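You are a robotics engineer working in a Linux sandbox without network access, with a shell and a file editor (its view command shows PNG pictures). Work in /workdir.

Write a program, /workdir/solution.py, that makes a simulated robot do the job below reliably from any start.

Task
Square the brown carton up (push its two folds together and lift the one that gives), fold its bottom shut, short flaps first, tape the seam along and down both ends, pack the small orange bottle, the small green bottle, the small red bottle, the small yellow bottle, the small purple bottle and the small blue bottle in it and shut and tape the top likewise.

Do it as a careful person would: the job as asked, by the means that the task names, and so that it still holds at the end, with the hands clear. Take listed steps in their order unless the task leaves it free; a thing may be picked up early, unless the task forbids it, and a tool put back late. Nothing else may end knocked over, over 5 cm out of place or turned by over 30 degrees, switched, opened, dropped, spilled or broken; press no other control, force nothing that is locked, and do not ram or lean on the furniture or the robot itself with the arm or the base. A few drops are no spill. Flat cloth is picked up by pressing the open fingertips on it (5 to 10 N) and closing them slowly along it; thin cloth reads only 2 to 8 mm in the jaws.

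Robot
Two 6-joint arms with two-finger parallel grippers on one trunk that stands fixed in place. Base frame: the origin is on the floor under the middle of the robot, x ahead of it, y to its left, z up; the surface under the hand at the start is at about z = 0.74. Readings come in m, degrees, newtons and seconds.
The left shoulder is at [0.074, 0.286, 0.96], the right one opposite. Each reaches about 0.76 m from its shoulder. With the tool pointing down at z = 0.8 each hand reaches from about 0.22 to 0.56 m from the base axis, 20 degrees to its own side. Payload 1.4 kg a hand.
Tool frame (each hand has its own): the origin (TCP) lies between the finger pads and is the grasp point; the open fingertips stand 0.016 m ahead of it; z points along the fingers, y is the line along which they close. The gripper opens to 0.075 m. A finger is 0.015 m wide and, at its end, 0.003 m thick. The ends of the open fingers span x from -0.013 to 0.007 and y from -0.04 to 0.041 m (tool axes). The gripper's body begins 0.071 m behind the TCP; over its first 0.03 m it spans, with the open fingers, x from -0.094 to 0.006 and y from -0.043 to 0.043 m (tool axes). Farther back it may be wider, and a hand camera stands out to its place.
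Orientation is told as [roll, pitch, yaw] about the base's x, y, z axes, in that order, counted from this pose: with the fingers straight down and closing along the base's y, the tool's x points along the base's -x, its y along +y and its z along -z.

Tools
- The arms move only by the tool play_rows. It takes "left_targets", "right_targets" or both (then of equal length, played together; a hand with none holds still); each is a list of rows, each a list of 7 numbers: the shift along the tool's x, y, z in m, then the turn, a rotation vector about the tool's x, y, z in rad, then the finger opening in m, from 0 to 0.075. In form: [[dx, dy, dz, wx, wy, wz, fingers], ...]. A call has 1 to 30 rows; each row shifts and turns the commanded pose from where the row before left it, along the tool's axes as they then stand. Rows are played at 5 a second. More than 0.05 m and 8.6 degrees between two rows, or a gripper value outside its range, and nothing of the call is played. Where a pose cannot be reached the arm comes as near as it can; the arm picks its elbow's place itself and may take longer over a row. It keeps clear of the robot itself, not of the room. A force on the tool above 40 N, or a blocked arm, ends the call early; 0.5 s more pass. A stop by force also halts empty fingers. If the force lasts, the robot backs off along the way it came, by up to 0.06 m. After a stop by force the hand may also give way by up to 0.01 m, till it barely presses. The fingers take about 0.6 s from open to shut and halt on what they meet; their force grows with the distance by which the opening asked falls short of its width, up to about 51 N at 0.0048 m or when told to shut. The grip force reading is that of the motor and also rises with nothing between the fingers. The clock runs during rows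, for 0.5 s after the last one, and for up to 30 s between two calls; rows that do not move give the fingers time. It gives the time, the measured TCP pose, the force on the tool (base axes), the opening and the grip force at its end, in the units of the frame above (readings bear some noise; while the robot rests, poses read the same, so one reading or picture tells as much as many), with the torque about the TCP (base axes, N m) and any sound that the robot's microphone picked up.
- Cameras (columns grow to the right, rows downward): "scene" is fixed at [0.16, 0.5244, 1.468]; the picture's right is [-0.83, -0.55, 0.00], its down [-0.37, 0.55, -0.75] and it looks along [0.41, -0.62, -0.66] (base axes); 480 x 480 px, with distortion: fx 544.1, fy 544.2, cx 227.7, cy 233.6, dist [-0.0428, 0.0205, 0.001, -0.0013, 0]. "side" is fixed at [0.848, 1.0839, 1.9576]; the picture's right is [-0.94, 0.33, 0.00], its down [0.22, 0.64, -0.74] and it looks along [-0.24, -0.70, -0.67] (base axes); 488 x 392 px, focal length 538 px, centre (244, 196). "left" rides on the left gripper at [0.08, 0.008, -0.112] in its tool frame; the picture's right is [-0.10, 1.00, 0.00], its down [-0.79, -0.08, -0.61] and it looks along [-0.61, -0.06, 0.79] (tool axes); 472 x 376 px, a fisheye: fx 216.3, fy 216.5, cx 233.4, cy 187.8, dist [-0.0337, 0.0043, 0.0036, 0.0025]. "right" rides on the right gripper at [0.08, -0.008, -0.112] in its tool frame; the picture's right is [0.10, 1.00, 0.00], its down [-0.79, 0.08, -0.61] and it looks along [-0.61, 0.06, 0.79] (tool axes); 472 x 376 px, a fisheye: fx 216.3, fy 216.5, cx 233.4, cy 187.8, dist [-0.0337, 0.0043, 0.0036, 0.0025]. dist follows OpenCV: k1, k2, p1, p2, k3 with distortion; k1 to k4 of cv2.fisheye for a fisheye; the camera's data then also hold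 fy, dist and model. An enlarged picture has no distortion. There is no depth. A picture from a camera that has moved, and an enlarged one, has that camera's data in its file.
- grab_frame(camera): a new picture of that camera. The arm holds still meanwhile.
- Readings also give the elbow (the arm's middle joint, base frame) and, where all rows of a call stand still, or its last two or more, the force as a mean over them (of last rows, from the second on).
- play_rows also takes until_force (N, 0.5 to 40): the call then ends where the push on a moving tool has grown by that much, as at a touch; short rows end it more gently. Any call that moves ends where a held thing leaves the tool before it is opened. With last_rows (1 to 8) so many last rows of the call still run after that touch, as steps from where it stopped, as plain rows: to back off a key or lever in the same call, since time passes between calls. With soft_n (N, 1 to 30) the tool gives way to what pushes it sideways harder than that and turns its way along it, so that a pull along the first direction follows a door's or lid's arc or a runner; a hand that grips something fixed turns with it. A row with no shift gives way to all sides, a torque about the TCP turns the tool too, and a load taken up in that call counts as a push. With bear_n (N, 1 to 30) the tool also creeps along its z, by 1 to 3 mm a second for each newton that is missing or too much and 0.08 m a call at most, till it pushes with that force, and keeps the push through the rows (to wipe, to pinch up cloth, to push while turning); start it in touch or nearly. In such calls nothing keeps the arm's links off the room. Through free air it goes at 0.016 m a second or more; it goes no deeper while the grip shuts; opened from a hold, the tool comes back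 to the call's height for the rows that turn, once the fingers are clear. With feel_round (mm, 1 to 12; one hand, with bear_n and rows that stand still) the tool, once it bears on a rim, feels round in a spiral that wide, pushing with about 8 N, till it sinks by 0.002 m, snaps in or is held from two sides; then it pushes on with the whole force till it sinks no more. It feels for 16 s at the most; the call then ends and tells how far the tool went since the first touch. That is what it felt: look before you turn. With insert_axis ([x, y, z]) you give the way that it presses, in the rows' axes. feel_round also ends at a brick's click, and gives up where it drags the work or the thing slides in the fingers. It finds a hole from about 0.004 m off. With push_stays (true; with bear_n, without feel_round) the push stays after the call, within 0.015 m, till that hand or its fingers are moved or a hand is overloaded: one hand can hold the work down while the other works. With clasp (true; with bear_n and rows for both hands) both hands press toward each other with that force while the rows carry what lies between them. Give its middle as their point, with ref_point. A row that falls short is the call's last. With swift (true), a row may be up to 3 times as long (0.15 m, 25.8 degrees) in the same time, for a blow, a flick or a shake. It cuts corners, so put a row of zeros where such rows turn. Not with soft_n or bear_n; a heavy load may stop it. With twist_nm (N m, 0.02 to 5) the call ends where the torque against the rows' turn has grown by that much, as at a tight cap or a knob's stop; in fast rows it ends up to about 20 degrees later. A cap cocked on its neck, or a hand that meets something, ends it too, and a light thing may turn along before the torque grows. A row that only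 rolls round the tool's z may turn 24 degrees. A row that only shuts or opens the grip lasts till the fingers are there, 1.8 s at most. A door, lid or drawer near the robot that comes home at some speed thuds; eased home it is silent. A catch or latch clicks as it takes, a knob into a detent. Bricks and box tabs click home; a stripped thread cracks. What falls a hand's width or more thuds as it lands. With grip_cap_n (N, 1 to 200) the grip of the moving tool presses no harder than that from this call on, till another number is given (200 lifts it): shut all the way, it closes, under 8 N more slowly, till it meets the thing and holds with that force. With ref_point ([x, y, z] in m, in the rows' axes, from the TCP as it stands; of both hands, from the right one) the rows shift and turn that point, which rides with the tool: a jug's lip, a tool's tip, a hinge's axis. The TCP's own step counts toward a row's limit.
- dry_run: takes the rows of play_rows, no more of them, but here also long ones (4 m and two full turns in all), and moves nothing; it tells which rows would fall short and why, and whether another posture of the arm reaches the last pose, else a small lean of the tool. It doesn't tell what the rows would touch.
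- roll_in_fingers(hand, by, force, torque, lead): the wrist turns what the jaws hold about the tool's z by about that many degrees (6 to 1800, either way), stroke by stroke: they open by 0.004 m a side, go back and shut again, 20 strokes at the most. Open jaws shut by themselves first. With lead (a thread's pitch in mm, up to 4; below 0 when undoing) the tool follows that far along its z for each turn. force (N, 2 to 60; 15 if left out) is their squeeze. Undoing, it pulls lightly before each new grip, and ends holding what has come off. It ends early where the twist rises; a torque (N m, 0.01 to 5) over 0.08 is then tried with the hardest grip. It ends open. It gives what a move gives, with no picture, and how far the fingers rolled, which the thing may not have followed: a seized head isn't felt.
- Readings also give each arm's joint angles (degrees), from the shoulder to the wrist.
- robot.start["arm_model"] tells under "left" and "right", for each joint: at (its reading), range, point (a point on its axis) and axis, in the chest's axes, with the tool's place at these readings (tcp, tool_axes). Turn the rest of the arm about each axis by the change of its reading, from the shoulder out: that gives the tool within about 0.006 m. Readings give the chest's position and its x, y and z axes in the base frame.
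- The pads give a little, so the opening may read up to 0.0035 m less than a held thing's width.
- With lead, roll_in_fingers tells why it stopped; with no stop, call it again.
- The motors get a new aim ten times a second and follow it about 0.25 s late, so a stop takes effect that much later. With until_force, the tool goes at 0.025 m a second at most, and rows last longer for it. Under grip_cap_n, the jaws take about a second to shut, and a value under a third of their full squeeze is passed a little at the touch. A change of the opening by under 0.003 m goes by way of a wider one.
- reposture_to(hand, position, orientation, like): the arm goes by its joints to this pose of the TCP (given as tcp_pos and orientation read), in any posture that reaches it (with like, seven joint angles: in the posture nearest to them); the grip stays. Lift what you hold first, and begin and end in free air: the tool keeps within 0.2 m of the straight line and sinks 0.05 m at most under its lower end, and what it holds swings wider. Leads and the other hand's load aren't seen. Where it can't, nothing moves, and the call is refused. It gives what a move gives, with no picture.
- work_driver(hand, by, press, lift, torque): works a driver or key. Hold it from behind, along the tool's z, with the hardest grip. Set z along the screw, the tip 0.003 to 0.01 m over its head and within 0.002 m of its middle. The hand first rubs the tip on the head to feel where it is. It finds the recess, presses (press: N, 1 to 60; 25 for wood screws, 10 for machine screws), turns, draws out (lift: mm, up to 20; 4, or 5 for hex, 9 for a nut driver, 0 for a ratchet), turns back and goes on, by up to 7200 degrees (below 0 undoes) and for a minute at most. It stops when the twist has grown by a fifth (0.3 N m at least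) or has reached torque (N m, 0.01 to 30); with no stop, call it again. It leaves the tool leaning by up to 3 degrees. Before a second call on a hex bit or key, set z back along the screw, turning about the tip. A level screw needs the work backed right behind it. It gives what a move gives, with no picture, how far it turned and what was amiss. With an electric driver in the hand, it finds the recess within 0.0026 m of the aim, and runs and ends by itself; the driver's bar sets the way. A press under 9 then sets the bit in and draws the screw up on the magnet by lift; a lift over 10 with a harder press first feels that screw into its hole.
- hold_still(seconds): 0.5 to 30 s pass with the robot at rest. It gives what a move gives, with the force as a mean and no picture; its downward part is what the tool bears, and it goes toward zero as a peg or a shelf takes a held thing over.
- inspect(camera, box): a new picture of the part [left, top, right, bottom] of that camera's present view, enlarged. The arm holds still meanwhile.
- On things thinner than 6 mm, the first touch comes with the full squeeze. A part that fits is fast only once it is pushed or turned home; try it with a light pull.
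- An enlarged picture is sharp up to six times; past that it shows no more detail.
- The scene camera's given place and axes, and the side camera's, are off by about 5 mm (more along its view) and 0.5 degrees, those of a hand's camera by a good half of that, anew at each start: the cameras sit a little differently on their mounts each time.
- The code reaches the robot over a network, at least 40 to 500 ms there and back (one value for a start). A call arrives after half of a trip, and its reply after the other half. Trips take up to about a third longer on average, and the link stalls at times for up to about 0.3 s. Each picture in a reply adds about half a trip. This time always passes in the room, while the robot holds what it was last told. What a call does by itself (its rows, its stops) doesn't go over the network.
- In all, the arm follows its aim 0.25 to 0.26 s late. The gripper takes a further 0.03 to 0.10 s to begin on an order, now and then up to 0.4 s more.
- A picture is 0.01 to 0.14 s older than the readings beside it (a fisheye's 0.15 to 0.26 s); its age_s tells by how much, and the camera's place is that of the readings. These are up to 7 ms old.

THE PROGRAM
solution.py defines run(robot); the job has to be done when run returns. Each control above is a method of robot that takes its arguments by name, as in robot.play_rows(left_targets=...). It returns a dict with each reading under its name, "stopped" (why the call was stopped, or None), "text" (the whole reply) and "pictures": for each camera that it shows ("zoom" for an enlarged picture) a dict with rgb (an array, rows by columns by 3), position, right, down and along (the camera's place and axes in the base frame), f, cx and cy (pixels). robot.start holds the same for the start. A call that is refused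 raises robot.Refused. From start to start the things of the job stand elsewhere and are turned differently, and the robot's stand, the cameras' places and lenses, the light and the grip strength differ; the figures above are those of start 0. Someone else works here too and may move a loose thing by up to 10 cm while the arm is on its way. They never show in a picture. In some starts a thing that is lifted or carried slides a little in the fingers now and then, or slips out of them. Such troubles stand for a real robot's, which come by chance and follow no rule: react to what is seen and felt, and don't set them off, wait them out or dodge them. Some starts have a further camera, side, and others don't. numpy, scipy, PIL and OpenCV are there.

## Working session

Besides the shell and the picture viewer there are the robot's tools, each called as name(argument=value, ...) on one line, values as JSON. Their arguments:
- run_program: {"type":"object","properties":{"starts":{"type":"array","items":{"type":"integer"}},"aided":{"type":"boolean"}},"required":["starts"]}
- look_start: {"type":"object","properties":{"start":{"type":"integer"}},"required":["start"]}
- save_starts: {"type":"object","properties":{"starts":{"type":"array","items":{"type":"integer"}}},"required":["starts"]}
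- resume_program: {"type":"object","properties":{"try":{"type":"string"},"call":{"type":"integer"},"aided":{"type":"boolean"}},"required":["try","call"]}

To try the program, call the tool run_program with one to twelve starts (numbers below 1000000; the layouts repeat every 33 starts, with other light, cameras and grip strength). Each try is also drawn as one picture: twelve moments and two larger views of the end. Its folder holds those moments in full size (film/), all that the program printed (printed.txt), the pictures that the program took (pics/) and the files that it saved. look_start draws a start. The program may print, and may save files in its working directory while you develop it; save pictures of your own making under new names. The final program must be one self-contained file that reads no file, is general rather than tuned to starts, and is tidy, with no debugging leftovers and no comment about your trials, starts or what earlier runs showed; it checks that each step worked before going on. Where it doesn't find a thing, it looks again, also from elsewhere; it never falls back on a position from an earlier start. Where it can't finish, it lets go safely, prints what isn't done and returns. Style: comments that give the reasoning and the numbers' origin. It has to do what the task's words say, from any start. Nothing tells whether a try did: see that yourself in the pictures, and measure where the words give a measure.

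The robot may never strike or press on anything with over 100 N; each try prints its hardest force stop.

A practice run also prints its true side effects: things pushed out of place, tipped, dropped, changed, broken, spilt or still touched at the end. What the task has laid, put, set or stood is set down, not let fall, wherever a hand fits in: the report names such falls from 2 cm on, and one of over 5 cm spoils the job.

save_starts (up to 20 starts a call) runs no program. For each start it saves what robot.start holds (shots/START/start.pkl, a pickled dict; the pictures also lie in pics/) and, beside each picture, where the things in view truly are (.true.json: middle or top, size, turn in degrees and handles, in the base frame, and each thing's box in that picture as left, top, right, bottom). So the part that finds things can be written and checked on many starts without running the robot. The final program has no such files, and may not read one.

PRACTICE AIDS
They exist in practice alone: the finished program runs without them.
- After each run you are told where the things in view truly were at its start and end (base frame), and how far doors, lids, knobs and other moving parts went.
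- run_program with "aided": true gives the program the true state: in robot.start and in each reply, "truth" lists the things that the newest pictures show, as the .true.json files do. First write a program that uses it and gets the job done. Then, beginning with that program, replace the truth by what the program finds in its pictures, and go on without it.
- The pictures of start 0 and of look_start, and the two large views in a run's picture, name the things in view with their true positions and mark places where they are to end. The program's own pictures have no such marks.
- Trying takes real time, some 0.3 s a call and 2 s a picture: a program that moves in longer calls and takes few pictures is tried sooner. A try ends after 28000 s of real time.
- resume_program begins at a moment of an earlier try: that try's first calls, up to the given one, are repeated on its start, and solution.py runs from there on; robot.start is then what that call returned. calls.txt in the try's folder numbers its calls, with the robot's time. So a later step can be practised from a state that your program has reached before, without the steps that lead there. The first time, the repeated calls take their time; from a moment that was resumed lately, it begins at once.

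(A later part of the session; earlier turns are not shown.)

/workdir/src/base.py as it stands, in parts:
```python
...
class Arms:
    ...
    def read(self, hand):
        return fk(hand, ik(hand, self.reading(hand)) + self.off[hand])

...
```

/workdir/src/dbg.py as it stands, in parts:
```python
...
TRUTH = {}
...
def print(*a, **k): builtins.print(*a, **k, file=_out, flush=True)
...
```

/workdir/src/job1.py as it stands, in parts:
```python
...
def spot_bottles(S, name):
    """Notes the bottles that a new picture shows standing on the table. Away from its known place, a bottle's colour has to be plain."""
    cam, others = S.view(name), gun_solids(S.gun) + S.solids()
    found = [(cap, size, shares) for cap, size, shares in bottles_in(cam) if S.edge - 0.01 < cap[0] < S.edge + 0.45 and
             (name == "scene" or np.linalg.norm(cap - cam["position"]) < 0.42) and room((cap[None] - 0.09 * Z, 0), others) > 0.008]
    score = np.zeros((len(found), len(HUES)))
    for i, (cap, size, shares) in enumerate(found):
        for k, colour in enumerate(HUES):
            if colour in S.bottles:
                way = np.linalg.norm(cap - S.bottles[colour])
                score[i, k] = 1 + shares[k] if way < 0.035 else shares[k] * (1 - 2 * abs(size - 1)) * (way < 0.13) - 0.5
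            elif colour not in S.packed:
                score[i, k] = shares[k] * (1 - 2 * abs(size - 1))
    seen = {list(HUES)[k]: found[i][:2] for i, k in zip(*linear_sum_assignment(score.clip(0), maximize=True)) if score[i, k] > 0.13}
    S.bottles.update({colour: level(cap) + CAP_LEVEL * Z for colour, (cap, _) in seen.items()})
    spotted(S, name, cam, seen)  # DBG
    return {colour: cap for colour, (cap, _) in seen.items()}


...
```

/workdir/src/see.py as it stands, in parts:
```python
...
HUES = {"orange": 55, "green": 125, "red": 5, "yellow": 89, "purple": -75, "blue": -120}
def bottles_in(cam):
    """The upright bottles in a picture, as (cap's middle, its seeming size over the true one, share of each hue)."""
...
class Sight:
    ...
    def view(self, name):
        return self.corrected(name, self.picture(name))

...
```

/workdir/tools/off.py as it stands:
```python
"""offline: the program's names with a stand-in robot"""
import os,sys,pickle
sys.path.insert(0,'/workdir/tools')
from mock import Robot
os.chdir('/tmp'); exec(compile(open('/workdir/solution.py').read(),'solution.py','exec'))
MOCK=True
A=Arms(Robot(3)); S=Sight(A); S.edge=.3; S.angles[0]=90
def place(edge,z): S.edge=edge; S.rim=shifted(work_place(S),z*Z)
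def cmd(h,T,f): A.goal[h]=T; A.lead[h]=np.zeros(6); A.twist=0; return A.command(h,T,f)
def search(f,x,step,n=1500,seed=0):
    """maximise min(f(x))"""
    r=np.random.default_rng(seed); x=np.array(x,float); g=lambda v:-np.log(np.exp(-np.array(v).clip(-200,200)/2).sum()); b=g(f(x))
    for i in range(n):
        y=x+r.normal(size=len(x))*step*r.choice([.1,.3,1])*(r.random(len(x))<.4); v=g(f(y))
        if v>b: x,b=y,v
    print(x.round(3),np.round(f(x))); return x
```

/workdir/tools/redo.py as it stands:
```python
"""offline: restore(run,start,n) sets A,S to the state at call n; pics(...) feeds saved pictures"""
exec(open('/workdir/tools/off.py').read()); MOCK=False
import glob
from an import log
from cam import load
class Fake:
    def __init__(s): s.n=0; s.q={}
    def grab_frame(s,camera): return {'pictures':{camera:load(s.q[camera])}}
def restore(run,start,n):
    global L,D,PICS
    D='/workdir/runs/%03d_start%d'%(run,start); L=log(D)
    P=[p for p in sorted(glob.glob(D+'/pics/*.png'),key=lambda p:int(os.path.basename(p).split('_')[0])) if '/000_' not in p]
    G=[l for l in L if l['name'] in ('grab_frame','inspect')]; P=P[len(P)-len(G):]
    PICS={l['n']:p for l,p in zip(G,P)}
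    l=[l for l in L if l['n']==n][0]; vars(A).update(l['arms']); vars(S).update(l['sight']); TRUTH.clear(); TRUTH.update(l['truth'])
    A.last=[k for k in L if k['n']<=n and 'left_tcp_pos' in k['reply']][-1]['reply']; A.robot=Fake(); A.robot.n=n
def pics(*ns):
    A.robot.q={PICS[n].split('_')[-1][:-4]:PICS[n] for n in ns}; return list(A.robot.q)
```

```bash
cd /workdir/tools; cat > /tmp/p10.py <<'E'
exec(open('/workdir/tools/redo.py').read())
import re
for run,st in ((55,5),(55,7),(55,3)):
    ns=[(int(a),b,c) for a,b,c in re.findall(r'spot#(\d+) (\w+)(.*)',open('/workdir/runs/%03d_start%d/out.txt'%(run,st)).read())]
    for n,name,old in ns[:14]:
        restore(run,st,n); pics(n); cam=S.view(name)
        out=[]
        for cap,size,sh in bottles_in(cam):
            d={c:np.linalg.norm((cap-TRUTH['small %s bottle'%c]['centre'])[:2]) for c in HUES}; c=min(d,key=d.get)
            out.append('%s>%s%.0f/%.2f'%(c[0] if d[c]<.04 else '?',list(HUES)[sh.argmax()][0],d[c]*1000,sh.max()))
        print(st,n,name[0],*out)
E
python3 - < /tmp/p10.py
```

```text
5 13 r o>o10/0.99 g>g10/0.71 r>r20/1.28 p>p2/1.35 y>y4/0.55
5 14 s r>r2/1.36 o>o3/0.95 y>y1/1.41 p>p2/1.12 b>b2/0.31 ?>o344/0.43
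5 17 r r>r9/1.38 p>p15/1.22 y>y19/1.30 b>b8/0.32
5 37 r g>g10/1.02 r>r9/1.38 p>p14/1.29 y>y8/1.31 b>b30/0.28
5 39 r r>r10/1.19 p>p6/1.29 y>y11/1.18 b>b16/0.22
5 55 r g>g5/0.53 r>r9/1.30 p>p7/1.05 y>y6/1.32 b>b17/0.25
5 57 r y>y12/1.28 b>b8/0.48
5 69 r o>o7/0.37 g>g4/1.10 y>y6/0.32 r>r7/1.14 p>g8/0.32
5 71 r b>b10/0.17
5 72 r b>b10/0.16
5 73 s y>y3/1.37 o>o2/0.98 g>g5/0.60 b>b2/0.13 ?>o344/0.43
5 75 r o>o6/0.61 y>y8/1.26 r>r12/1.36 b>b21/0.22
5 76 s y>y3/1.38 r>r3/1.37 o>o3/0.98 p>p3/1.09 g>g5/0.60 b>b2/0.13
5 78 r o>o1/0.29 y>y3/1.31 g>g5/0.96 r>r5/1.36 p>p5/0.63 b>b13/0.21
7 13 r r>r5/1.01 g>g6/0.57 p>p8/1.23 y>y13/1.23 b>b9/0.68
7 14 s g>g4/0.88 b>b4/1.04 p>p6/1.35 r>r3/0.90 y>y6/1.29 o>o5/0.42
7 17 r r>r8/1.09 g>g6/0.56 p>p11/1.14 y>y15/1.25 b>b10/0.59
7 28 r r>r11/1.01 o>o20/0.38 ?>b337/0.36 y>y19/1.17
7 30 r r>r6/0.39 g>g9/0.69 o>o15/0.52 ?>b260/0.27 y>y19/1.11
7 45 r r>r9/0.32 g>g12/0.69 o>o19/0.57 p>p15/1.24 y>y21/0.76
7 47 r p>p5/1.35 o>o8/0.58 y>y2/1.29 b>b9/0.57
7 66 r r>r12/0.87 o>o12/0.58 g>g14/0.79 p>p18/1.28 y>y9/0.71 b>b14/0.59
7 68 r p>p8/1.25 y>y15/0.86
7 82 r r>r17/1.31 o>o15/0.78 p>p15/1.25 g>g17/0.95 y>y6/1.33 b>b9/0.66
7 84 r y>y13/1.27 b>b12/0.58 ?>o270/0.37
7 97 r y>y13/1.39 r>r16/1.17 g>g14/0.38 b>b27/0.51
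7 99 r b>b7/0.82
7 115 r y>y22/1.01 r>r34/1.07 y>y29/0.45
3 13 r b>b17/0.11 r>r9/0.63 g>g9/1.23 y>y6/0.61 o>o6/0.69
3 14 s g>g7/1.31 b>b7/0.27 y>y6/1.15 r>r6/1.00 o>o7/1.10 p>p6/1.13
3 17 r g>g6/1.28 b>b5/1.05 y>y5/0.72 r>r4/0.41
3 28 r b>b6/1.01 g>g8/1.26 y>y6/0.68 r>r5/1.07
3 30 r b>b7/0.89 r>r3/1.16 g>g7/1.18 y>y9/0.61 ?>b334/0.28 p>p3/1.06
3 41 r b>b6/1.04 r>r5/1.31 g>g6/0.90 y>y7/0.56 p>p4/1.04
3 43 r y>y6/0.72 o>o5/0.73 ?>b271/0.45
3 56 r g>g6/1.08 o>o6/0.75 y>y25/0.68 ?>b297/0.47 p>p6/1.04
3 58 r p>p4/1.07
3 72 r o>o4/0.42 y>y18/0.30 p>p17/1.33
3 178 s r>r12/0.70 g>o12/0.32 b>o11/0.46 o>o10/0.91 y>y12/0.92 p>p12/1.31
3 179 r r>r4/1.08 b>b6/0.97 g>g6/1.25 y>y6/0.79
3 380 s r>r13/0.70 g>o14/0.32 b>b11/0.71 o>o11/0.90 y>y14/0.92 p>p14/1.39
3 381 r r>r6/1.12 b>b8/0.98 g>g10/1.26 y>y11/0.80
```

```bash
cd /workdir; sed -i 's/if score\[i, k\] > 0.13}/if score[i, k] > 0.1}/' src/job1.py; tools/dev; cp -r src src_056
```

```text
(no output)
```

run_program(starts=[5,7,22,1,4,12,17,9], aided=true)

```text
start 5: the program ran to its end; ended at 1358 s after 889 calls; force stops 0; side effects: none; picture: runs/056_start5/film.png
truly, at the start (base frame, m): brown carton middle [0.481, 0.116, 0.742], turned -89.0 degrees; small orange bottle middle [0.412, -0.312, 0.793], turned -34.0 degrees; brown carton inside top [0.425, 0.115, 0.798], turned -89.0 degrees; small green bottle middle [0.491, -0.244, 0.793], turned -158.0 degrees; small red bottle middle [0.644, -0.321, 0.793], turned 69.0 degrees; small yellow bottle middle [0.715, -0.163, 0.793], turned 74.0 degrees; small purple bottle middle [0.632, -0.158, 0.793], turned 142.0 degrees; small blue bottle middle [0.678, 0.016, 0.793], turned -94.0 degrees; brown carton front bottom flap middle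 [0.39, 0.114, 0.742], turned to 0.0 degrees (shut 90.0, open 0.0); brown carton back bottom flap middle [0.393, 0.004, 0.749], turned to 0.0 degrees (shut 90.0, open 0.0); brown carton left bottom flap middle [0.394, 0.139, 0.748], turned to 0.0 degrees (shut 90.0, open 0.0); brown carton left wall middle [0.481, 0.141, 0.748], turned to 2.0 degrees (shut 90.0, open 0.0); brown carton back wall middle [0.483, 0.006, 0.749], turned to 178.0 degrees (shut 90.0, open 0.0); brown carton left top flap middle [0.568, 0.142, 0.748], turned to 0.0 degrees (shut 90.0, open 0.0); brown carton front top flap middle [0.572, 0.117, 0.742], turned to 0.0 degrees (shut 90.0, open 0.0); brown carton back top flap middle [0.574, 0.008, 0.749], turned to 0.0 degrees (shut 90.0, open 0.0)
truly, at the end (base frame, m): brown carton middle [0.405, 0.074, 0.804], turned 28.0 degrees; small orange bottle middle [0.469, 0.068, 0.801], turned 84.0 degrees; brown carton inside top [0.431, 0.024, 0.748], turned 28.0 degrees; small red bottle middle [0.378, 0.027, 0.801], turned 80.0 degrees; small yellow bottle middle [0.398, -0.028, 0.801], turned 85.0 degrees; small purple bottle middle [0.416, 0.047, 0.797], turned -115.0 degrees; small blue bottle middle [0.444, 0.002, 0.797], turned -5.0 degrees; brown carton left top flap middle [0.384, -0.002, 0.863], turned to 89.8 degrees (shut 90.0, open 0.0); brown carton left wall middle [0.359, -0.015, 0.804], turned to 90.1 degrees (shut 90.0, open 0.0); brown carton back top flap middle [0.445, -0.002, 0.867], turned to 89.8 degrees (shut 90.0, open 0.0); brown carton back wall middle [0.458, -0.027, 0.804], turned to 89.9 degrees (shut 90.0, open 0.0); folded blue t-shirt middle [0.495, 0.615, 0.771], turned -179.0 degrees; folded white t-shirt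 middle [0.501, 0.61, 0.75], turned 179.0 degrees
truly, parts that move: brown carton front bottom flap turns from 90 (shut) to 0 (open) degrees: 0 at the start, -1.5 to 90.4 on the way, 90 at the end; brown carton back bottom flap turns from 90 (shut) to 0 (open) degrees: 0 at the start, -117 to 90.4 on the way, 90 at the end; brown carton left bottom flap turns from 90 (shut) to 0 (open) degrees: 0 at the start, -0.3 to 99.9 on the way, 89.6 at the end; brown carton left wall turns from 90 (shut) to 0 (open) degrees: 2 at the start, 2 to 135 on the way, 90.1 at the end; brown carton back wall turns from 90 (shut) to 0 (open) degrees: 178 at the start, 45 to 178 on the way, 89.9 at the end; brown carton left top flap turns from 90 (shut) to 0 (open) degrees: 0 at the start, 0 to 97.9 on the way, 89.8 at the end; brown carton front top flap turns from 90 (shut) to 0 (open) degrees: 0 at the start, -1.9 to 90.4 on the way, 90.2 at the end; brown carton back top flap turns from 90 (shut) to 0 (open) degrees: 0 at the start, -0.7 to 90.4 on the way, 89.8 at the end

start 7: the program ran to its end; ended at 1158 s after 727 calls; force stops 0; side effects: none; picture: runs/056_start7/film.png
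truly, at the start (base frame, m): brown carton middle [0.516, 0.222, 0.742], turned -89.0 degrees; small orange bottle middle [0.537, -0.028, 0.793], turned -47.0 degrees; brown carton inside top [0.46, 0.221, 0.798], turned -89.0 degrees; small green bottle middle [0.524, -0.229, 0.793], turned -102.0 degrees; small red bottle middle [0.485, -0.144, 0.793], turned -139.0 degrees; small yellow bottle middle [0.625, -0.043, 0.793], turned 105.0 degrees; small purple bottle middle [0.587, -0.113, 0.793], turned 99.0 degrees; small blue bottle middle [0.728, -0.116, 0.793], turned 96.0 degrees; brown carton back bottom flap middle [0.428, 0.11, 0.749], turned to 0.0 degrees (shut 90.0, open 0.0); brown carton front bottom flap middle [0.425, 0.22, 0.742], turned to 0.0 degrees (shut 90.0, open 0.0); brown carton left bottom flap middle [0.429, 0.245, 0.748], turned to 0.0 degrees (shut 90.0, open 0.0); brown carton back wall middle [0.519, 0.112, 0.749], turned to 178.0 degrees (shut 90.0, open 0.0); brown carton left wall middle [0.516, 0.247, 0.748], turned to 2.0 degrees (shut 90.0, open 0.0); brown carton back top flap middle [0.61, 0.114, 0.749], turned to 0.0 degrees (shut 90.0, open 0.0); brown carton left top flap middle [0.602, 0.249, 0.748], turned to 0.0 degrees (shut 90.0, open 0.0); brown carton front top flap middle [0.607, 0.224, 0.742], turned to 0.0 degrees (shut 90.0, open 0.0)
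truly, at the end (base frame, m): brown carton middle [0.452, 0.046, 0.804], turned 23.0 degrees; small orange bottle middle [0.513, 0.041, 0.802], turned 9.0 degrees; brown carton inside top [0.475, -0.008, 0.75], turned 23.0 degrees; small green bottle middle [0.533, 0.003, 0.803], turned 9.0 degrees; small red bottle middle [0.418, 0.006, 0.801], turned -149.0 degrees; small yellow bottle middle [0.435, -0.047, 0.803], turned 103.0 degrees; small purple bottle middle [0.46, 0.024, 0.798], turned -167.0 degrees; small blue bottle middle [0.625, -0.278, 0.761], turned 110.0 degrees; brown carton left top flap middle [0.398, -0.036, 0.893], turned to 0.0 degrees (shut 90.0, open 0.0); brown carton back top flap middle [0.495, -0.055, 0.899], turned to 0.8 degrees (shut 90.0, open 0.0); brown carton left wall middle [0.399, -0.038, 0.806], turned to 90.0 degrees (shut 90.0, open 0.0); blue tape gun middle [0.435, 0.327, 0.769], turned 69.0 degrees; brown carton back wall middle [0.497, -0.059, 0.808], turned to 90.0 degrees (shut 90.0, open 0.0); brown carton left bottom flap middle [0.426, -0.029, 0.747], turned to 89.5 degrees (shut 90.0, open 0.0)
truly, parts that move: brown carton back bottom flap turns from 90 (shut) to 0 (open) degrees: 0 at the start, -106.7 to 90.4 on the way, 87.9 at the end; brown carton front bottom flap turns from 90 (shut) to 0 (open) degrees: 0 at the start, -2.6 to 90.4 on the way, 89.7 at the end; brown carton left bottom flap turns from 90 (shut) to 0 (open) degrees: 0 at the start, 0 to 98.9 on the way, 89.5 at the end; brown carton back wall turns from 90 (shut) to 0 (open) degrees: 178 at the start, 45 to 178 on the way, 90 at the end; brown carton left wall turns from 90 (shut) to 0 (open) degrees: 2 at the start, 2 to 135 on the way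, 90 at the end; brown carton back top flap turns from 90 (shut) to 0 (open) degrees: 0 at the start, -0.8 to 0.9 on the way, 0.8 at the end; brown carton left top flap turns from 90 (shut) to 0 (open) degrees: 0 at the start, 0 to 0 on the way, 0 at the end; brown carton front top flap turns from 90 (shut) to 0 (open) degrees: 0 at the start, 0 to 1.5 on the way, 0.9 at the end

start 22: the program ran to its end; ended at 1857 s after 1151 calls; force stops 0; side effects: none; picture: runs/056_start22/film.png
truly, at the start (base frame, m): brown carton middle [0.332, 0.123, 0.742], turned -118.0 degrees; small orange bottle middle [0.533, -0.07, 0.793], turned -129.0 degrees; brown carton inside top [0.282, 0.15, 0.798], turned -118.0 degrees; small green bottle middle [0.238, -0.151, 0.793], turned 178.0 degrees; small red bottle middle [0.458, -0.169, 0.793], turned 2.0 degrees; small yellow bottle middle [0.347, -0.119, 0.793], turned -121.0 degrees; small purple bottle middle [0.406, -0.326, 0.793], turned -154.0 degrees; small blue bottle middle [0.388, -0.215, 0.793], turned -49.0 degrees; brown carton back wall middle [0.279, 0.027, 0.749], turned to 178.0 degrees (shut 90.0, open 0.0); brown carton right wall middle [0.267, 0.004, 0.744], turned to 2.0 degrees (shut 90.0, open 0.0); brown carton back bottom flap middle [0.199, 0.07, 0.749], turned to 0.0 degrees (shut 90.0, open 0.0); brown carton right bottom flap middle [0.191, 0.046, 0.744], turned to -0.0 degrees (shut 90.0, open 0.0); brown carton back top flap middle [0.359, -0.017, 0.749], turned to 0.0 degrees (shut 90.0, open 0.0); brown carton left wall middle [0.344, 0.145, 0.748], turned to 2.0 degrees (shut 90.0, open 0.0); brown carton front bottom flap middle [0.252, 0.167, 0.742],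 turned to 0.0 degrees (shut 90.0, open 0.0); brown carton left bottom flap middle [0.267, 0.187, 0.748], turned to 0.0 degrees (shut 90.0, open 0.0)
truly, at the end (base frame, m): brown carton middle [0.396, 0.076, 0.804], turned 20.0 degrees; small orange bottle middle [0.458, 0.074, 0.801], turned -56.0 degrees; brown carton inside top [0.415, 0.023, 0.748], turned 20.0 degrees; small red bottle middle [0.363, 0.025, 0.801], turned 103.0 degrees; small yellow bottle middle [0.379, -0.023, 0.801], turned -67.0 degrees; small blue bottle middle [0.423, 0.01, 0.797], turned 47.0 degrees; folded blue t-shirt middle [0.341, 0.685, 0.771], turned 178.0 degrees; folded white t-shirt middle [0.351, 0.661, 0.75], turned 179.0 degrees; blue tape gun middle [0.416, 0.385, 0.769], turned 2.0 degrees; brown carton left top flap middle [0.367, 0.006, 0.863], turned to 89.8 degrees (shut 90.0, open 0.0); brown carton back top flap middle [0.429, -0.002, 0.867], turned to 90.2 degrees (shut 90.0, open 0.0); brown carton left wall middle [0.34, -0.004, 0.804], turned to 87.8 degrees (shut 90.0, open 0.0); brown carton back wall middle [0.439, -0.029, 0.804], turned to 92.2 degrees (shut 90.0, open 0.0)
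truly, parts that move: brown carton back wall turns from 90 (shut) to 0 (open) degrees: 178 at the start, 45 to 178 on the way, 92.2 at the end; brown carton right wall turns from 90 (shut) to 0 (open) degrees: 2 at the start, 2 to 135 on the way, 87.8 at the end; brown carton back bottom flap turns from 90 (shut) to 0 (open) degrees: 0 at the start, -118.6 to 90.4 on the way, 90 at the end; brown carton right bottom flap turns from 90 (shut) to 0 (open) degrees: -0 at the start, -0 to 103.1 on the way, 89.6 at the end; brown carton back top flap turns from 90 (shut) to 0 (open) degrees: 0 at the start, -1.1 to 90.4 on the way, 90.2 at the end; brown carton left wall turns from 90 (shut) to 0 (open) degrees: 2 at the start, 2 to 135 on the way, 87.8 at the end; brown carton front bottom flap turns from 90 (shut) to 0 (open) degrees: 0 at the start, -1.4 to 90.4 on the way, 90 at the end; brown carton left bottom flap turns from 90 (shut) to 0 (open) degrees: 0 at the start, -0.7 to 99.9 on the way, 89.6 at the end

start 1: the program ran to its end; ended at 1228 s after 846 calls; force stops 0; side effects: none; picture: runs/056_start1/film.png
truly, at the start (base frame, m): brown carton middle [0.386, 0.049, 0.742], turned -97.0 degrees; small orange bottle middle [0.34, -0.424, 0.793], turned 55.0 degrees; brown carton inside top [0.329, 0.057, 0.798], turned -97.0 degrees; small green bottle middle [0.431, -0.232, 0.793], turned 19.0 degrees; small red bottle middle [0.362, -0.191, 0.793], turned -97.0 degrees; small yellow bottle middle [0.243, -0.185, 0.793], turned -25.0 degrees; small purple bottle middle [0.505, -0.241, 0.793], turned 141.0 degrees; small blue bottle middle [0.295, -0.275, 0.793], turned 92.0 degrees; brown carton left bottom flap middle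 [0.302, 0.085, 0.748], turned to 0.0 degrees (shut 90.0, open 0.0); brown carton front bottom flap middle [0.295, 0.061, 0.742], turned to 0.0 degrees (shut 90.0, open 0.0); brown carton back bottom flap middle [0.282, -0.048, 0.749], turned to 0.0 degrees (shut 90.0, open 0.0); brown carton left wall middle [0.389, 0.074, 0.748], turned to 2.0 degrees (shut 90.0, open 0.0); brown carton back wall middle [0.372, -0.06, 0.749], turned to 178.0 degrees (shut 90.0, open 0.0); brown carton left top flap middle [0.475, 0.063, 0.748], turned to 0.0 degrees (shut 90.0, open 0.0); brown carton front top flap middle [0.476, 0.038, 0.742], turned to 0.0 degrees (shut 90.0, open 0.0); brown carton back top flap middle [0.462, -0.071, 0.749], turned to 0.0 degrees (shut 90.0, open 0.0)
truly, at the end (base frame, m): brown carton middle [0.4, 0.077, 0.804], turned 26.0 degrees; small orange bottle middle [0.457, 0.077, 0.801], turned -173.0 degrees; brown carton inside top [0.425, 0.025, 0.748], turned 26.0 degrees; small yellow bottle middle [0.389, -0.023, 0.801], turned -28.0 degrees; small blue bottle middle [0.431, 0.002, 0.797], turned -156.0 degrees; folded blue t-shirt middle [0.344, 0.566, 0.771], turned -179.0 degrees; folded white t-shirt middle [0.351, 0.56, 0.75], turned 179.0 degrees; brown carton left top flap middle [0.377, 0.002, 0.863], turned to 89.9 degrees (shut 90.0, open 0.0); brown carton left wall middle [0.351, -0.01, 0.804], turned to 90.1 degrees (shut 90.0, open 0.0); brown carton back top flap middle [0.437, -0.001, 0.867], turned to 90.3 degrees (shut 90.0, open 0.0); brown carton back wall middle [0.449, -0.026, 0.804], turned to 89.9 degrees (shut 90.0, open 0.0)
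truly, parts that move: brown carton left bottom flap turns from 90 (shut) to 0 (open) degrees: 0 at the start, 0 to 101.6 on the way, 89.6 at the end; brown carton front bottom flap turns from 90 (shut) to 0 (open) degrees: 0 at the start, -1.8 to 90.4 on the way, 90 at the end; brown carton back bottom flap turns from 90 (shut) to 0 (open) degrees: 0 at the start, -116.5 to 90.4 on the way, 90 at the end; brown carton left wall turns from 90 (shut) to 0 (open) degrees: 2 at the start, 2 to 135 on the way, 90.1 at the end; brown carton back wall turns from 90 (shut) to 0 (open) degrees: 178 at the start, 45 to 178 on the way, 89.9 at the end; brown carton left top flap turns from 90 (shut) to 0 (open) degrees: 0 at the start, -0.4 to 98 on the way, 89.9 at the end; brown carton front top flap turns from 90 (shut) to 0 (open) degrees: 0 at the start, -4.4 to 90.4 on the way, 90.3 at the end; brown carton back top flap turns from 90 (shut) to 0 (open) degrees: 0 at the start, -0.9 to 90.4 on the way, 90.3 at the end

start 4: the program ran to its end; ended at 401 s after 214 calls; force stops 0; side effects: none; picture: runs/056_start4/film.png
truly, at the start (base frame, m): small orange bottle middle [0.574, -0.302, 0.793], turned 36.0 degrees; brown carton inside top [0.514, 0.065, 0.798], turned -176.0 degrees; small green bottle middle [0.351, -0.292, 0.793], turned 109.0 degrees; small red bottle middle [0.403, -0.157, 0.793], turned -40.0 degrees; small yellow bottle middle [0.313, -0.152, 0.793], turned -43.0 degrees; small purple bottle middle [0.499, -0.189, 0.793], turned 128.0 degrees; small blue bottle middle [0.444, -0.366, 0.793], turned 103.0 degrees; brown carton right wall middle [0.383, -0.002, 0.744], turned to 2.0 degrees (shut 90.0, open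 0.0); brown carton back wall middle [0.409, 0.0, 0.749], turned to 178.0 degrees (shut 90.0, open 0.0); brown carton right bottom flap middle [0.377, 0.084, 0.744], turned to -0.0 degrees (shut 90.0, open 0.0); brown carton back bottom flap middle [0.402, 0.09, 0.749], turned to 0.0 degrees (shut 90.0, open 0.0); brown carton back top flap middle [0.416, -0.091, 0.749], turned to 0.0 degrees (shut 90.0, open 0.0); brown carton front bottom flap middle [0.511, 0.099, 0.742], turned to 0.0 degrees (shut 90.0, open 0.0); brown carton left wall middle [0.543, 0.01, 0.748], turned to 2.0 degrees (shut 90.0, open 0.0); brown carton left bottom flap middle [0.537, 0.097, 0.748], turned to 0.0 degrees (shut 90.0, open 0.0); brown carton left top flap middle [0.55, -0.077, 0.748], turned to 0.0 degrees (shut 90.0, open 0.0)
truly, at the end (base frame, m): brown carton middle [0.518, 0.008, 0.742], turned -176.0 degrees; small orange bottle middle [0.628, -0.354, 0.761], turned 46.0 degrees; brown carton inside top [0.514, 0.065, 0.798], turned -176.0 degrees; small green bottle middle [0.351, -0.292, 0.793], turned 109.0 degrees; small red bottle middle [0.414, -0.223, 0.793], turned -51.0 degrees; small yellow bottle middle [0.336, -0.215, 0.793], turned -56.0 degrees; small purple bottle middle [0.498, -0.189, 0.793], turned 128.0 degrees; small blue bottle middle [0.444, -0.366, 0.793], turned 103.0 degrees; brown carton right top flap middle [0.39, -0.089, 0.744], turned to -0.0 degrees (shut 90.0, open 0.0); brown carton back top flap middle [0.416, -0.091, 0.749], turned to 0.0 degrees (shut 90.0, open 0.0); folded blue t-shirt middle [0.445, 0.615, 0.771], turned -179.0 degrees; folded white t-shirt middle [0.451, 0.61, 0.75], turned 179.0 degrees; brown carton front top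 flap middle [0.525, -0.082, 0.742], turned to 0.0 degrees (shut 90.0, open 0.0); brown carton right wall middle [0.383, -0.002, 0.744], turned to 2.0 degrees (shut 90.0, open 0.0); brown carton back wall middle [0.409, 0.0, 0.749], turned to 178.0 degrees (shut 90.0, open 0.0); brown carton left top flap middle [0.55, -0.077, 0.748], turned to 0.0 degrees (shut 90.0, open 0.0)
truly, parts that move: brown carton right wall turns from 90 (shut) to 0 (open) degrees: 2 at the start, 2 to 2 on the way, 2 at the end; brown carton back wall turns from 90 (shut) to 0 (open) degrees: 178 at the start, 178 to 178 on the way, 178 at the end; brown carton right bottom flap turns from 90 (shut) to 0 (open) degrees: -0 at the start, -0 to -0 on the way, -0 at the end; brown carton back bottom flap turns from 90 (shut) to 0 (open) degrees: 0 at the start, 0 to 0 on the way, 0 at the end; brown carton back top flap turns from 90 (shut) to 0 (open) degrees: 0 at the start, 0 to 0 on the way, 0 at the end; brown carton front bottom flap turns from 90 (shut) to 0 (open) degrees: 0 at the start, 0 to 0 on the way, 0 at the end; brown carton left wall turns from 90 (shut) to 0 (open) degrees: 2 at the start, 2 to 2 on the way, 2 at the end; brown carton left bottom flap turns from 90 (shut) to 0 (open) degrees: 0 at the start, 0 to 0 on the way, 0 at the end

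start 12: the program ran to its end; ended at 1236 s after 850 calls; force stops 0; side effects: none; picture: runs/056_start12/film.png
truly, at the start (base frame, m): brown carton middle [0.403, 0.099, 0.742], turned -119.0 degrees; small orange bottle middle [0.445, -0.36, 0.793], turned -21.0 degrees; brown carton inside top [0.354, 0.126, 0.798], turned -119.0 degrees; small green bottle middle [0.513, -0.149, 0.793], turned 44.0 degrees; small red bottle middle [0.261, -0.19, 0.793], turned -33.0 degrees; small yellow bottle middle [0.376, -0.194, 0.793], turned -130.0 degrees; small purple bottle middle [0.25, -0.272, 0.793], turned 164.0 degrees; small blue bottle middle [0.486, -0.245, 0.793], turned -25.0 degrees; brown carton back bottom flap middle [0.271, 0.046, 0.749], turned to 0.0 degrees (shut 90.0, open 0.0); brown carton right bottom flap middle [0.262, 0.023, 0.744], turned to -0.0 degrees (shut 90.0, open 0.0); brown carton back wall middle [0.351, 0.003, 0.749], turned to 178.0 degrees (shut 90.0, open 0.0); brown carton right wall middle [0.338, -0.019, 0.744], turned to 2.0 degrees (shut 90.0, open 0.0); brown carton front bottom flap middle [0.324, 0.143, 0.742], turned to 0.0 degrees (shut 90.0, open 0.0); brown carton back top flap middle [0.43, -0.041, 0.749], turned to 0.0 degrees (shut 90.0, open 0.0); brown carton left bottom flap middle [0.339, 0.163, 0.748], turned to 0.0 degrees (shut 90.0, open 0.0); brown carton left wall middle [0.416, 0.121, 0.748], turned to 2.0 degrees (shut 90.0, open 0.0)
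truly, at the end (base frame, m): brown carton middle [0.39, 0.066, 0.804], turned 22.0 degrees; brown carton inside top [0.412, 0.014, 0.748], turned 22.0 degrees; small green bottle middle [0.462, 0.023, 0.801], turned 140.0 degrees; small yellow bottle middle [0.371, -0.022, 0.801], turned -44.0 degrees; small purple bottle middle [0.395, 0.041, 0.797], turned -136.0 degrees; small blue bottle middle [0.416, 0.002, 0.797], turned 79.0 degrees; folded blue t-shirt middle [0.345, 0.615, 0.771], turned -179.0 degrees; folded white t-shirt middle [0.351, 0.61, 0.75], turned 179.0 degrees; brown carton left top flap middle [0.361, -0.008, 0.863], turned to 89.9 degrees (shut 90.0, open 0.0); blue tape gun middle [0.408, 0.305, 0.769], turned 4.0 degrees; brown carton left wall middle [0.335, -0.018, 0.804], turned to 91.3 degrees (shut 90.0, open 0.0); brown carton back top flap middle [0.42, -0.014, 0.867], turned to 90.3 degrees (shut 90.0, open 0.0); brown carton back wall middle [0.431, -0.04, 0.804], turned to 88.7 degrees (shut 90.0, open 0.0)
truly, parts that move: brown carton back bottom flap turns from 90 (shut) to 0 (open) degrees: 0 at the start, -117.6 to 90.4 on the way, 90 at the end; brown carton right bottom flap turns from 90 (shut) to 0 (open) degrees: -0 at the start, -0 to 103 on the way, 89.6 at the end; brown carton back wall turns from 90 (shut) to 0 (open) degrees: 178 at the start, 45 to 178 on the way, 88.7 at the end; brown carton right wall turns from 90 (shut) to 0 (open) degrees: 2 at the start, 2 to 135 on the way, 91.3 at the end; brown carton front bottom flap turns from 90 (shut) to 0 (open) degrees: 0 at the start, -6.2 to 90.4 on the way, 90 at the end; brown carton back top flap turns from 90 (shut) to 0 (open) degrees: 0 at the start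, -3.3 to 90.4 on the way, 90.3 at the end; brown carton left bottom flap turns from 90 (shut) to 0 (open) degrees: 0 at the start, -0.4 to 102.8 on the way, 89.6 at the end; brown carton left wall turns from 90 (shut) to 0 (open) degrees: 2 at the start, 2 to 135 on the way, 91.3 at the end

start 17: the program ran to its end; ended at 1625 s after 999 calls; force stops 0; side effects: none; picture: runs/056_start17/film.png
truly, at the start (base frame, m): brown carton middle [0.475, 0.127, 0.742], turned -65.0 degrees; small orange bottle middle [0.685, -0.05, 0.793], turned 119.0 degrees; brown carton inside top [0.424, 0.104, 0.798], turned -65.0 degrees; small green bottle middle [0.473, -0.124, 0.793], turned 90.0 degrees; small red bottle middle [0.408, -0.203, 0.793], turned 134.0 degrees; small yellow bottle middle [0.56, -0.181, 0.793], turned -71.0 degrees; small purple bottle middle [0.494, -0.257, 0.793], turned -139.0 degrees; small blue bottle middle [0.615, -0.278, 0.793], turned 176.0 degrees; brown carton left bottom flap middle [0.386, 0.113, 0.748], turned to 0.0 degrees (shut 90.0, open 0.0); brown carton front bottom flap middle [0.393, 0.089, 0.742], turned to 0.0 degrees (shut 90.0, open 0.0); brown carton back bottom flap middle [0.44, -0.011, 0.749], turned to 0.0 degrees (shut 90.0, open 0.0); brown carton left wall middle [0.465, 0.15, 0.748], turned to 2.0 degrees (shut 90.0, open 0.0); brown carton back wall middle [0.522, 0.028, 0.749], turned to 178.0 degrees (shut 90.0, open 0.0); brown carton left top flap middle [0.543, 0.187, 0.748], turned to 0.0 degrees (shut 90.0, open 0.0); brown carton front top flap middle [0.558, 0.166, 0.742], turned to 0.0 degrees (shut 90.0, open 0.0); brown carton back top flap middle [0.604, 0.066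, 0.749], turned to 0.0 degrees (shut 90.0, open 0.0)
truly, at the end (base frame, m): brown carton middle [0.418, 0.061, 0.804], turned 24.0 degrees; small orange bottle middle [0.482, 0.062, 0.801], turned -136.0 degrees; brown carton inside top [0.441, 0.009, 0.748], turned 24.0 degrees; small green bottle middle [0.499, 0.023, 0.801], turned -171.0 degrees; small yellow bottle middle [0.411, -0.035, 0.801], turned -62.0 degrees; small purple bottle middle [0.426, 0.037, 0.797], turned -33.0 degrees; small blue bottle middle [0.457, -0.008, 0.797], turned -94.0 degrees; brown carton left top flap middle [0.393, -0.011, 0.863], turned to 89.9 degrees (shut 90.0, open 0.0); folded blue t-shirt middle [0.495, 0.615, 0.771], turned -179.0 degrees; brown carton left wall middle [0.368, -0.024, 0.804], turned to 87.8 degrees (shut 90.0, open 0.0); brown carton back top flap middle [0.456, -0.016, 0.867], turned to 90.3 degrees (shut 90.0, open 0.0); folded white t-shirt middle [0.501, 0.61, 0.75], turned 179.0 degrees; brown carton back wall middle [0.467, -0.042, 0.804], turned to 92.2 degrees (shut 90.0, open 0.0); brown carton left bottom flap middle [0.393, -0.011, 0.745], turned to 89.6 degrees (shut 90.0, open 0.0); brown carton front top flap middle [0.429, 0.035, 0.867], turned to 90.3 degrees (shut 90.0, open 0.0)
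truly, parts that move: brown carton left bottom flap turns from 90 (shut) to 0 (open) degrees: 0 at the start, -0.7 to 99.8 on the way, 89.6 at the end; brown carton front bottom flap turns from 90 (shut) to 0 (open) degrees: 0 at the start, -3.1 to 90.4 on the way, 90 at the end; brown carton back bottom flap turns from 90 (shut) to 0 (open) degrees: 0 at the start, -117.8 to 90.4 on the way, 90 at the end; brown carton left wall turns from 90 (shut) to 0 (open) degrees: 2 at the start, 2 to 135 on the way, 87.8 at the end; brown carton back wall turns from 90 (shut) to 0 (open) degrees: 178 at the start, 45 to 178 on the way, 92.2 at the end; brown carton left top flap turns from 90 (shut) to 0 (open) degrees: 0 at the start, -0.2 to 98.4 on the way, 89.9 at the end; brown carton front top flap turns from 90 (shut) to 0 (open) degrees: 0 at the start, -4.2 to 90.5 on the way, 90.3 at the end; brown carton back top flap turns from 90 (shut) to 0 (open) degrees: 0 at the start, -1.3 to 90.4 on the way, 90.3 at the end

start 9: the program ran to its end; ended at 1382 s after 884 calls; force stops 0; side effects: none; picture: runs/056_start9/film.png
truly, at the start (base frame, m): brown carton middle [0.476, 0.033, 0.742], turned -53.0 degrees; small orange bottle middle [0.356, -0.273, 0.793], turned -139.0 degrees; brown carton inside top [0.431, -0.001, 0.798], turned -53.0 degrees; small green bottle middle [0.598, -0.404, 0.793], turned -34.0 degrees; small red bottle middle [0.486, -0.217, 0.793], turned -124.0 degrees; small yellow bottle middle [0.502, -0.371, 0.793], turned 31.0 degrees; small purple bottle middle [0.632, -0.187, 0.793], turned -146.0 degrees; small blue bottle middle [0.574, -0.261, 0.793], turned 24.0 degrees; brown carton left bottom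 flap middle [0.392, 0.0, 0.748], turned to 0.0 degrees (shut 90.0, open 0.0); brown carton front bottom flap middle [0.404, -0.022, 0.742], turned to 0.0 degrees (shut 90.0, open 0.0); brown carton left wall middle [0.461, 0.053, 0.748], turned to 2.0 degrees (shut 90.0, open 0.0); brown carton back bottom flap middle [0.471, -0.109, 0.749], turned to 0.0 degrees (shut 90.0, open 0.0); brown carton back wall middle [0.543, -0.054, 0.749], turned to 178.0 degrees (shut 90.0, open 0.0); brown carton left top flap middle [0.53, 0.106, 0.748], turned to 0.0 degrees (shut 90.0, open 0.0); brown carton front top flap middle [0.548, 0.088, 0.742], turned to 0.0 degrees (shut 90.0, open 0.0); brown carton right wall middle [0.558, -0.074, 0.744], turned to 2.0 degrees (shut 90.0, open 0.0)
truly, at the end (base frame, m): brown carton middle [0.392, 0.079, 0.804], turned 24.0 degrees; small orange bottle middle [0.451, 0.075, 0.801], turned -38.0 degrees; brown carton inside top [0.414, 0.027, 0.748], turned 24.0 degrees; small green bottle middle [0.475, 0.035, 0.801], turned 102.0 degrees; small red bottle middle [0.355, 0.029, 0.801], turned -2.0 degrees; small yellow bottle middle [0.38, -0.018, 0.801], turned 56.0 degrees; small purple bottle middle [0.401, 0.052, 0.797], turned -48.0 degrees; small blue bottle middle [0.427, 0.001, 0.797], turned 138.0 degrees; folded blue t-shirt middle [0.441, 0.553, 0.771], turned 173.0 degrees; folded white t-shirt middle [0.451, 0.511, 0.75], turned 178.0 degrees; brown carton left top flap middle [0.367, 0.008, 0.863], turned to 89.9 degrees (shut 90.0, open 0.0); brown carton left wall middle [0.342, -0.005, 0.804], turned to 86.6 degrees (shut 90.0, open 0.0); brown carton back top flap middle [0.432, 0.003, 0.867], turned to 90.3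 degrees (shut 90.0, open 0.0); brown carton back wall middle [0.443, -0.023, 0.804], turned to 93.4 degrees (shut 90.0, open 0.0)
truly, parts that move: brown carton left bottom flap turns from 90 (shut) to 0 (open) degrees: 0 at the start, -1.2 to 98.1 on the way, 89.6 at the end; brown carton front bottom flap turns from 90 (shut) to 0 (open) degrees: 0 at the start, -3.5 to 90.4 on the way, 90 at the end; brown carton left wall turns from 90 (shut) to 0 (open) degrees: 2 at the start, 2 to 135 on the way, 86.6 at the end; brown carton back bottom flap turns from 90 (shut) to 0 (open) degrees: 0 at the start, -106 to 90.4 on the way, 90 at the end; brown carton back wall turns from 90 (shut) to 0 (open) degrees: 178 at the start, 45 to 178 on the way, 93.4 at the end; brown carton left top flap turns from 90 (shut) to 0 (open) degrees: 0 at the start, 0 to 97.1 on the way, 89.9 at the end; brown carton front top flap turns from 90 (shut) to 0 (open) degrees: 0 at the start, -1.5 to 90.4 on the way, 90.3 at the end; brown carton right wall turns from 90 (shut) to 0 (open) degrees: 2 at the start, 2 to 135 on the way, 86.6 at the end
```

```bash
cd /workdir; tools/sum 56
```

```text
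--- 056_start1
0survey@1 1square_up@15 1raised@96 2shut@136    heard rrrrrrrrrrrrSrS
3turn_over@374 4pack@425 5shut@607    heard rrrrrrrrrrrrSrS
6return_gun@829 7next@846 
--- 056_start12
0survey@1 1square_up@18 1raised@118 2shut@159    heard rrrrrrrrrrrrrrrS
3turn_over@393 4pack@444 5shut@632    heard rrrrrrrrrrrrrrrrSrS
6return_gun@835 7next@850 
--- 056_start17
0survey@1 1square_up@15 1raised@130 2shut@169    heard rrrrrrrrrrrrrrrS
3turn_over@388 4pack@434 5shut@612    heard 
Trouble: the strip of tape is broken or too short.
   heard rSrrrrrrrrrrrrrrrSrS
6return_gun@980 7next@999 
--- 056_start22
0survey@1 1square_up@15 1raised@156 2shut@201    heard rrrrrrrrrrrrrrrrrS
3turn_over@408 4pack@458 !! 526 stopped in row 1 (right hand): the held thing left the tool; the commanded pose is now the measured one [] [0.3111 0.1058]
Trouble: the held thing left the tool.
5shut@664 !! 877  ["left hrm can: row 1 (row 1: the arm can't take that pose from this posture; short by 0.0 m and 4.0 degrees)"] [0.4408 0.
Trouble: a pose was out of reach.
!! 1019  ["left hrm can: row 1 (row 1: the arm can't take that pose from this posture; short by 0.0 m and 3.0 degrees)"] [0.4433 0
Trouble: a pose was out of reach.
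   heard rSrrrrrrrrrrrrSrSrS
6return_gun@1128 7next@1151 
--- 056_start4
0survey@1 1square_up@18 Trouble: the orange bottle could not be gripped.
Trouble: the orange bottle is not to be seen standing.
Trouble: the orange bottle is not to be seen standing.
Trouble: the orange bottle is not to be seen standing.
GAVE UP

--- 056_start5
0survey@1 1square_up@15 1raised@109 2shut@148 !! 155 stopped in row 9 (left hand): the held thing left the tool; the commanded pose is now the measured one [] [0.2127 0.1052]
Trouble: the held thing left the tool.
   heard rrrrrrrrrrrrrrS
3turn_over@409 4pack@455 !! 553 stopped in row 5 (right hand): the held thing left the tool; the commanded pose is now the measured one [] [0.4949 0.1011]
Trouble: the held thing left the tool.
5shut@659    heard rSrSrrrrrrrrrrrrrrrrSrS
6return_gun@874 7next@889 
--- 056_start7
0survey@1 1square_up@15 1raised@161 2shut@206    heard rrrrrrrrrrrrrrS
3turn_over@432 4pack@473 !! 629 stopped in row 21 (right hand): the held thing left the tool; the commanded pose is now the measured one [] [0.3853 0.0933]
Trouble: the held thing left the tool.
Trouble: the blue bottle is not to be seen standing.
Trouble: the blue bottle is not to be seen standing.
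Trouble: the blue bottle is not to be seen standing.
!! 722  ['right arm can: row 6 (row 6: joint 4 at its end (1 is at the shoulder); short by 0.005 m and 0.0 degrees)'] [0.1512 0.09
Trouble: a pose was out of reach.
GAVE UP

--- 056_start9
0survey@1 1square_up@15 1raised@139 2shut@174    heard rrrrrrrrrrrrrrrS
3turn_over@406 4pack@457 5shut@648    heard rrrrrrrrrrrrrrrrrSrS
6return_gun@860 7next@884 
```

```bash
cd /workdir; for s in 1 5 9 12 17 22; do ls runs/056_start$s/pics/*zoom*.png | sed 's/.*start//' | tr '\n' ' '; echo; done; cat tools/mont.py; python3 tools/mont.py v/a.png 4 400 $(for s in 1 9 12; do ls runs/056_start$s/pics/*zoom*.png; done) $(ls runs/056_start17/pics/*zoom*.png) $(ls runs/056_start22/pics/*zoom*.png | tail -1) $(ls runs/056_start5/pics/*zoom*.png | tail -1)
```

```text
1/pics/407_zoom.png 1/pics/866_zoom.png 
5/pics/183_zoom.png 5/pics/443_zoom.png 5/pics/591_zoom.png 5/pics/911_zoom.png 
9/pics/443_zoom.png 9/pics/900_zoom.png 
12/pics/427_zoom.png 12/pics/871_zoom.png 
17/pics/1019_zoom.png 17/pics/423_zoom.png 17/pics/859_zoom.png 17/pics/862_zoom.png 
22/pics/1066_zoom.png 22/pics/1172_zoom.png 22/pics/447_zoom.png 22/pics/569_zoom.png 22/pics/923_zoom.png 
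#!/usr/bin/env python3
# usage: mont.py out cols width files...
import sys,cv2,numpy as np,os
out,cols,w=sys.argv[1],int(sys.argv[2]),int(sys.argv[3])
ims=[]
for f in sys.argv[4:]:
    im=cv2.imread(f)
    if im is None: continue
    im=cv2.resize(im,(w,int(im.shape[0]*w/im.shape[1])),interpolation=cv2.INTER_CUBIC if w>im.shape[1] else cv2.INTER_AREA)
    lab=os.path.basename(f)[:-4]
    cv2.putText(im,lab,(4,14),0,0.5,(0,0,0),3);cv2.putText(im,lab,(4,14),0,0.5,(0,255,255),1); ims.append(im)
h=max(i.shape[0] for i in ims)
ims=[np.pad(i,((0,h-i.shape[0]),(0,0),(0,0))) for i in ims]
while len(ims)%cols: ims.append(ims[0]*0)
cv2.imwrite(out,np.vstack([np.hstack(ims[i:i+cols]) for i in range(0,len(ims),cols)]))
```

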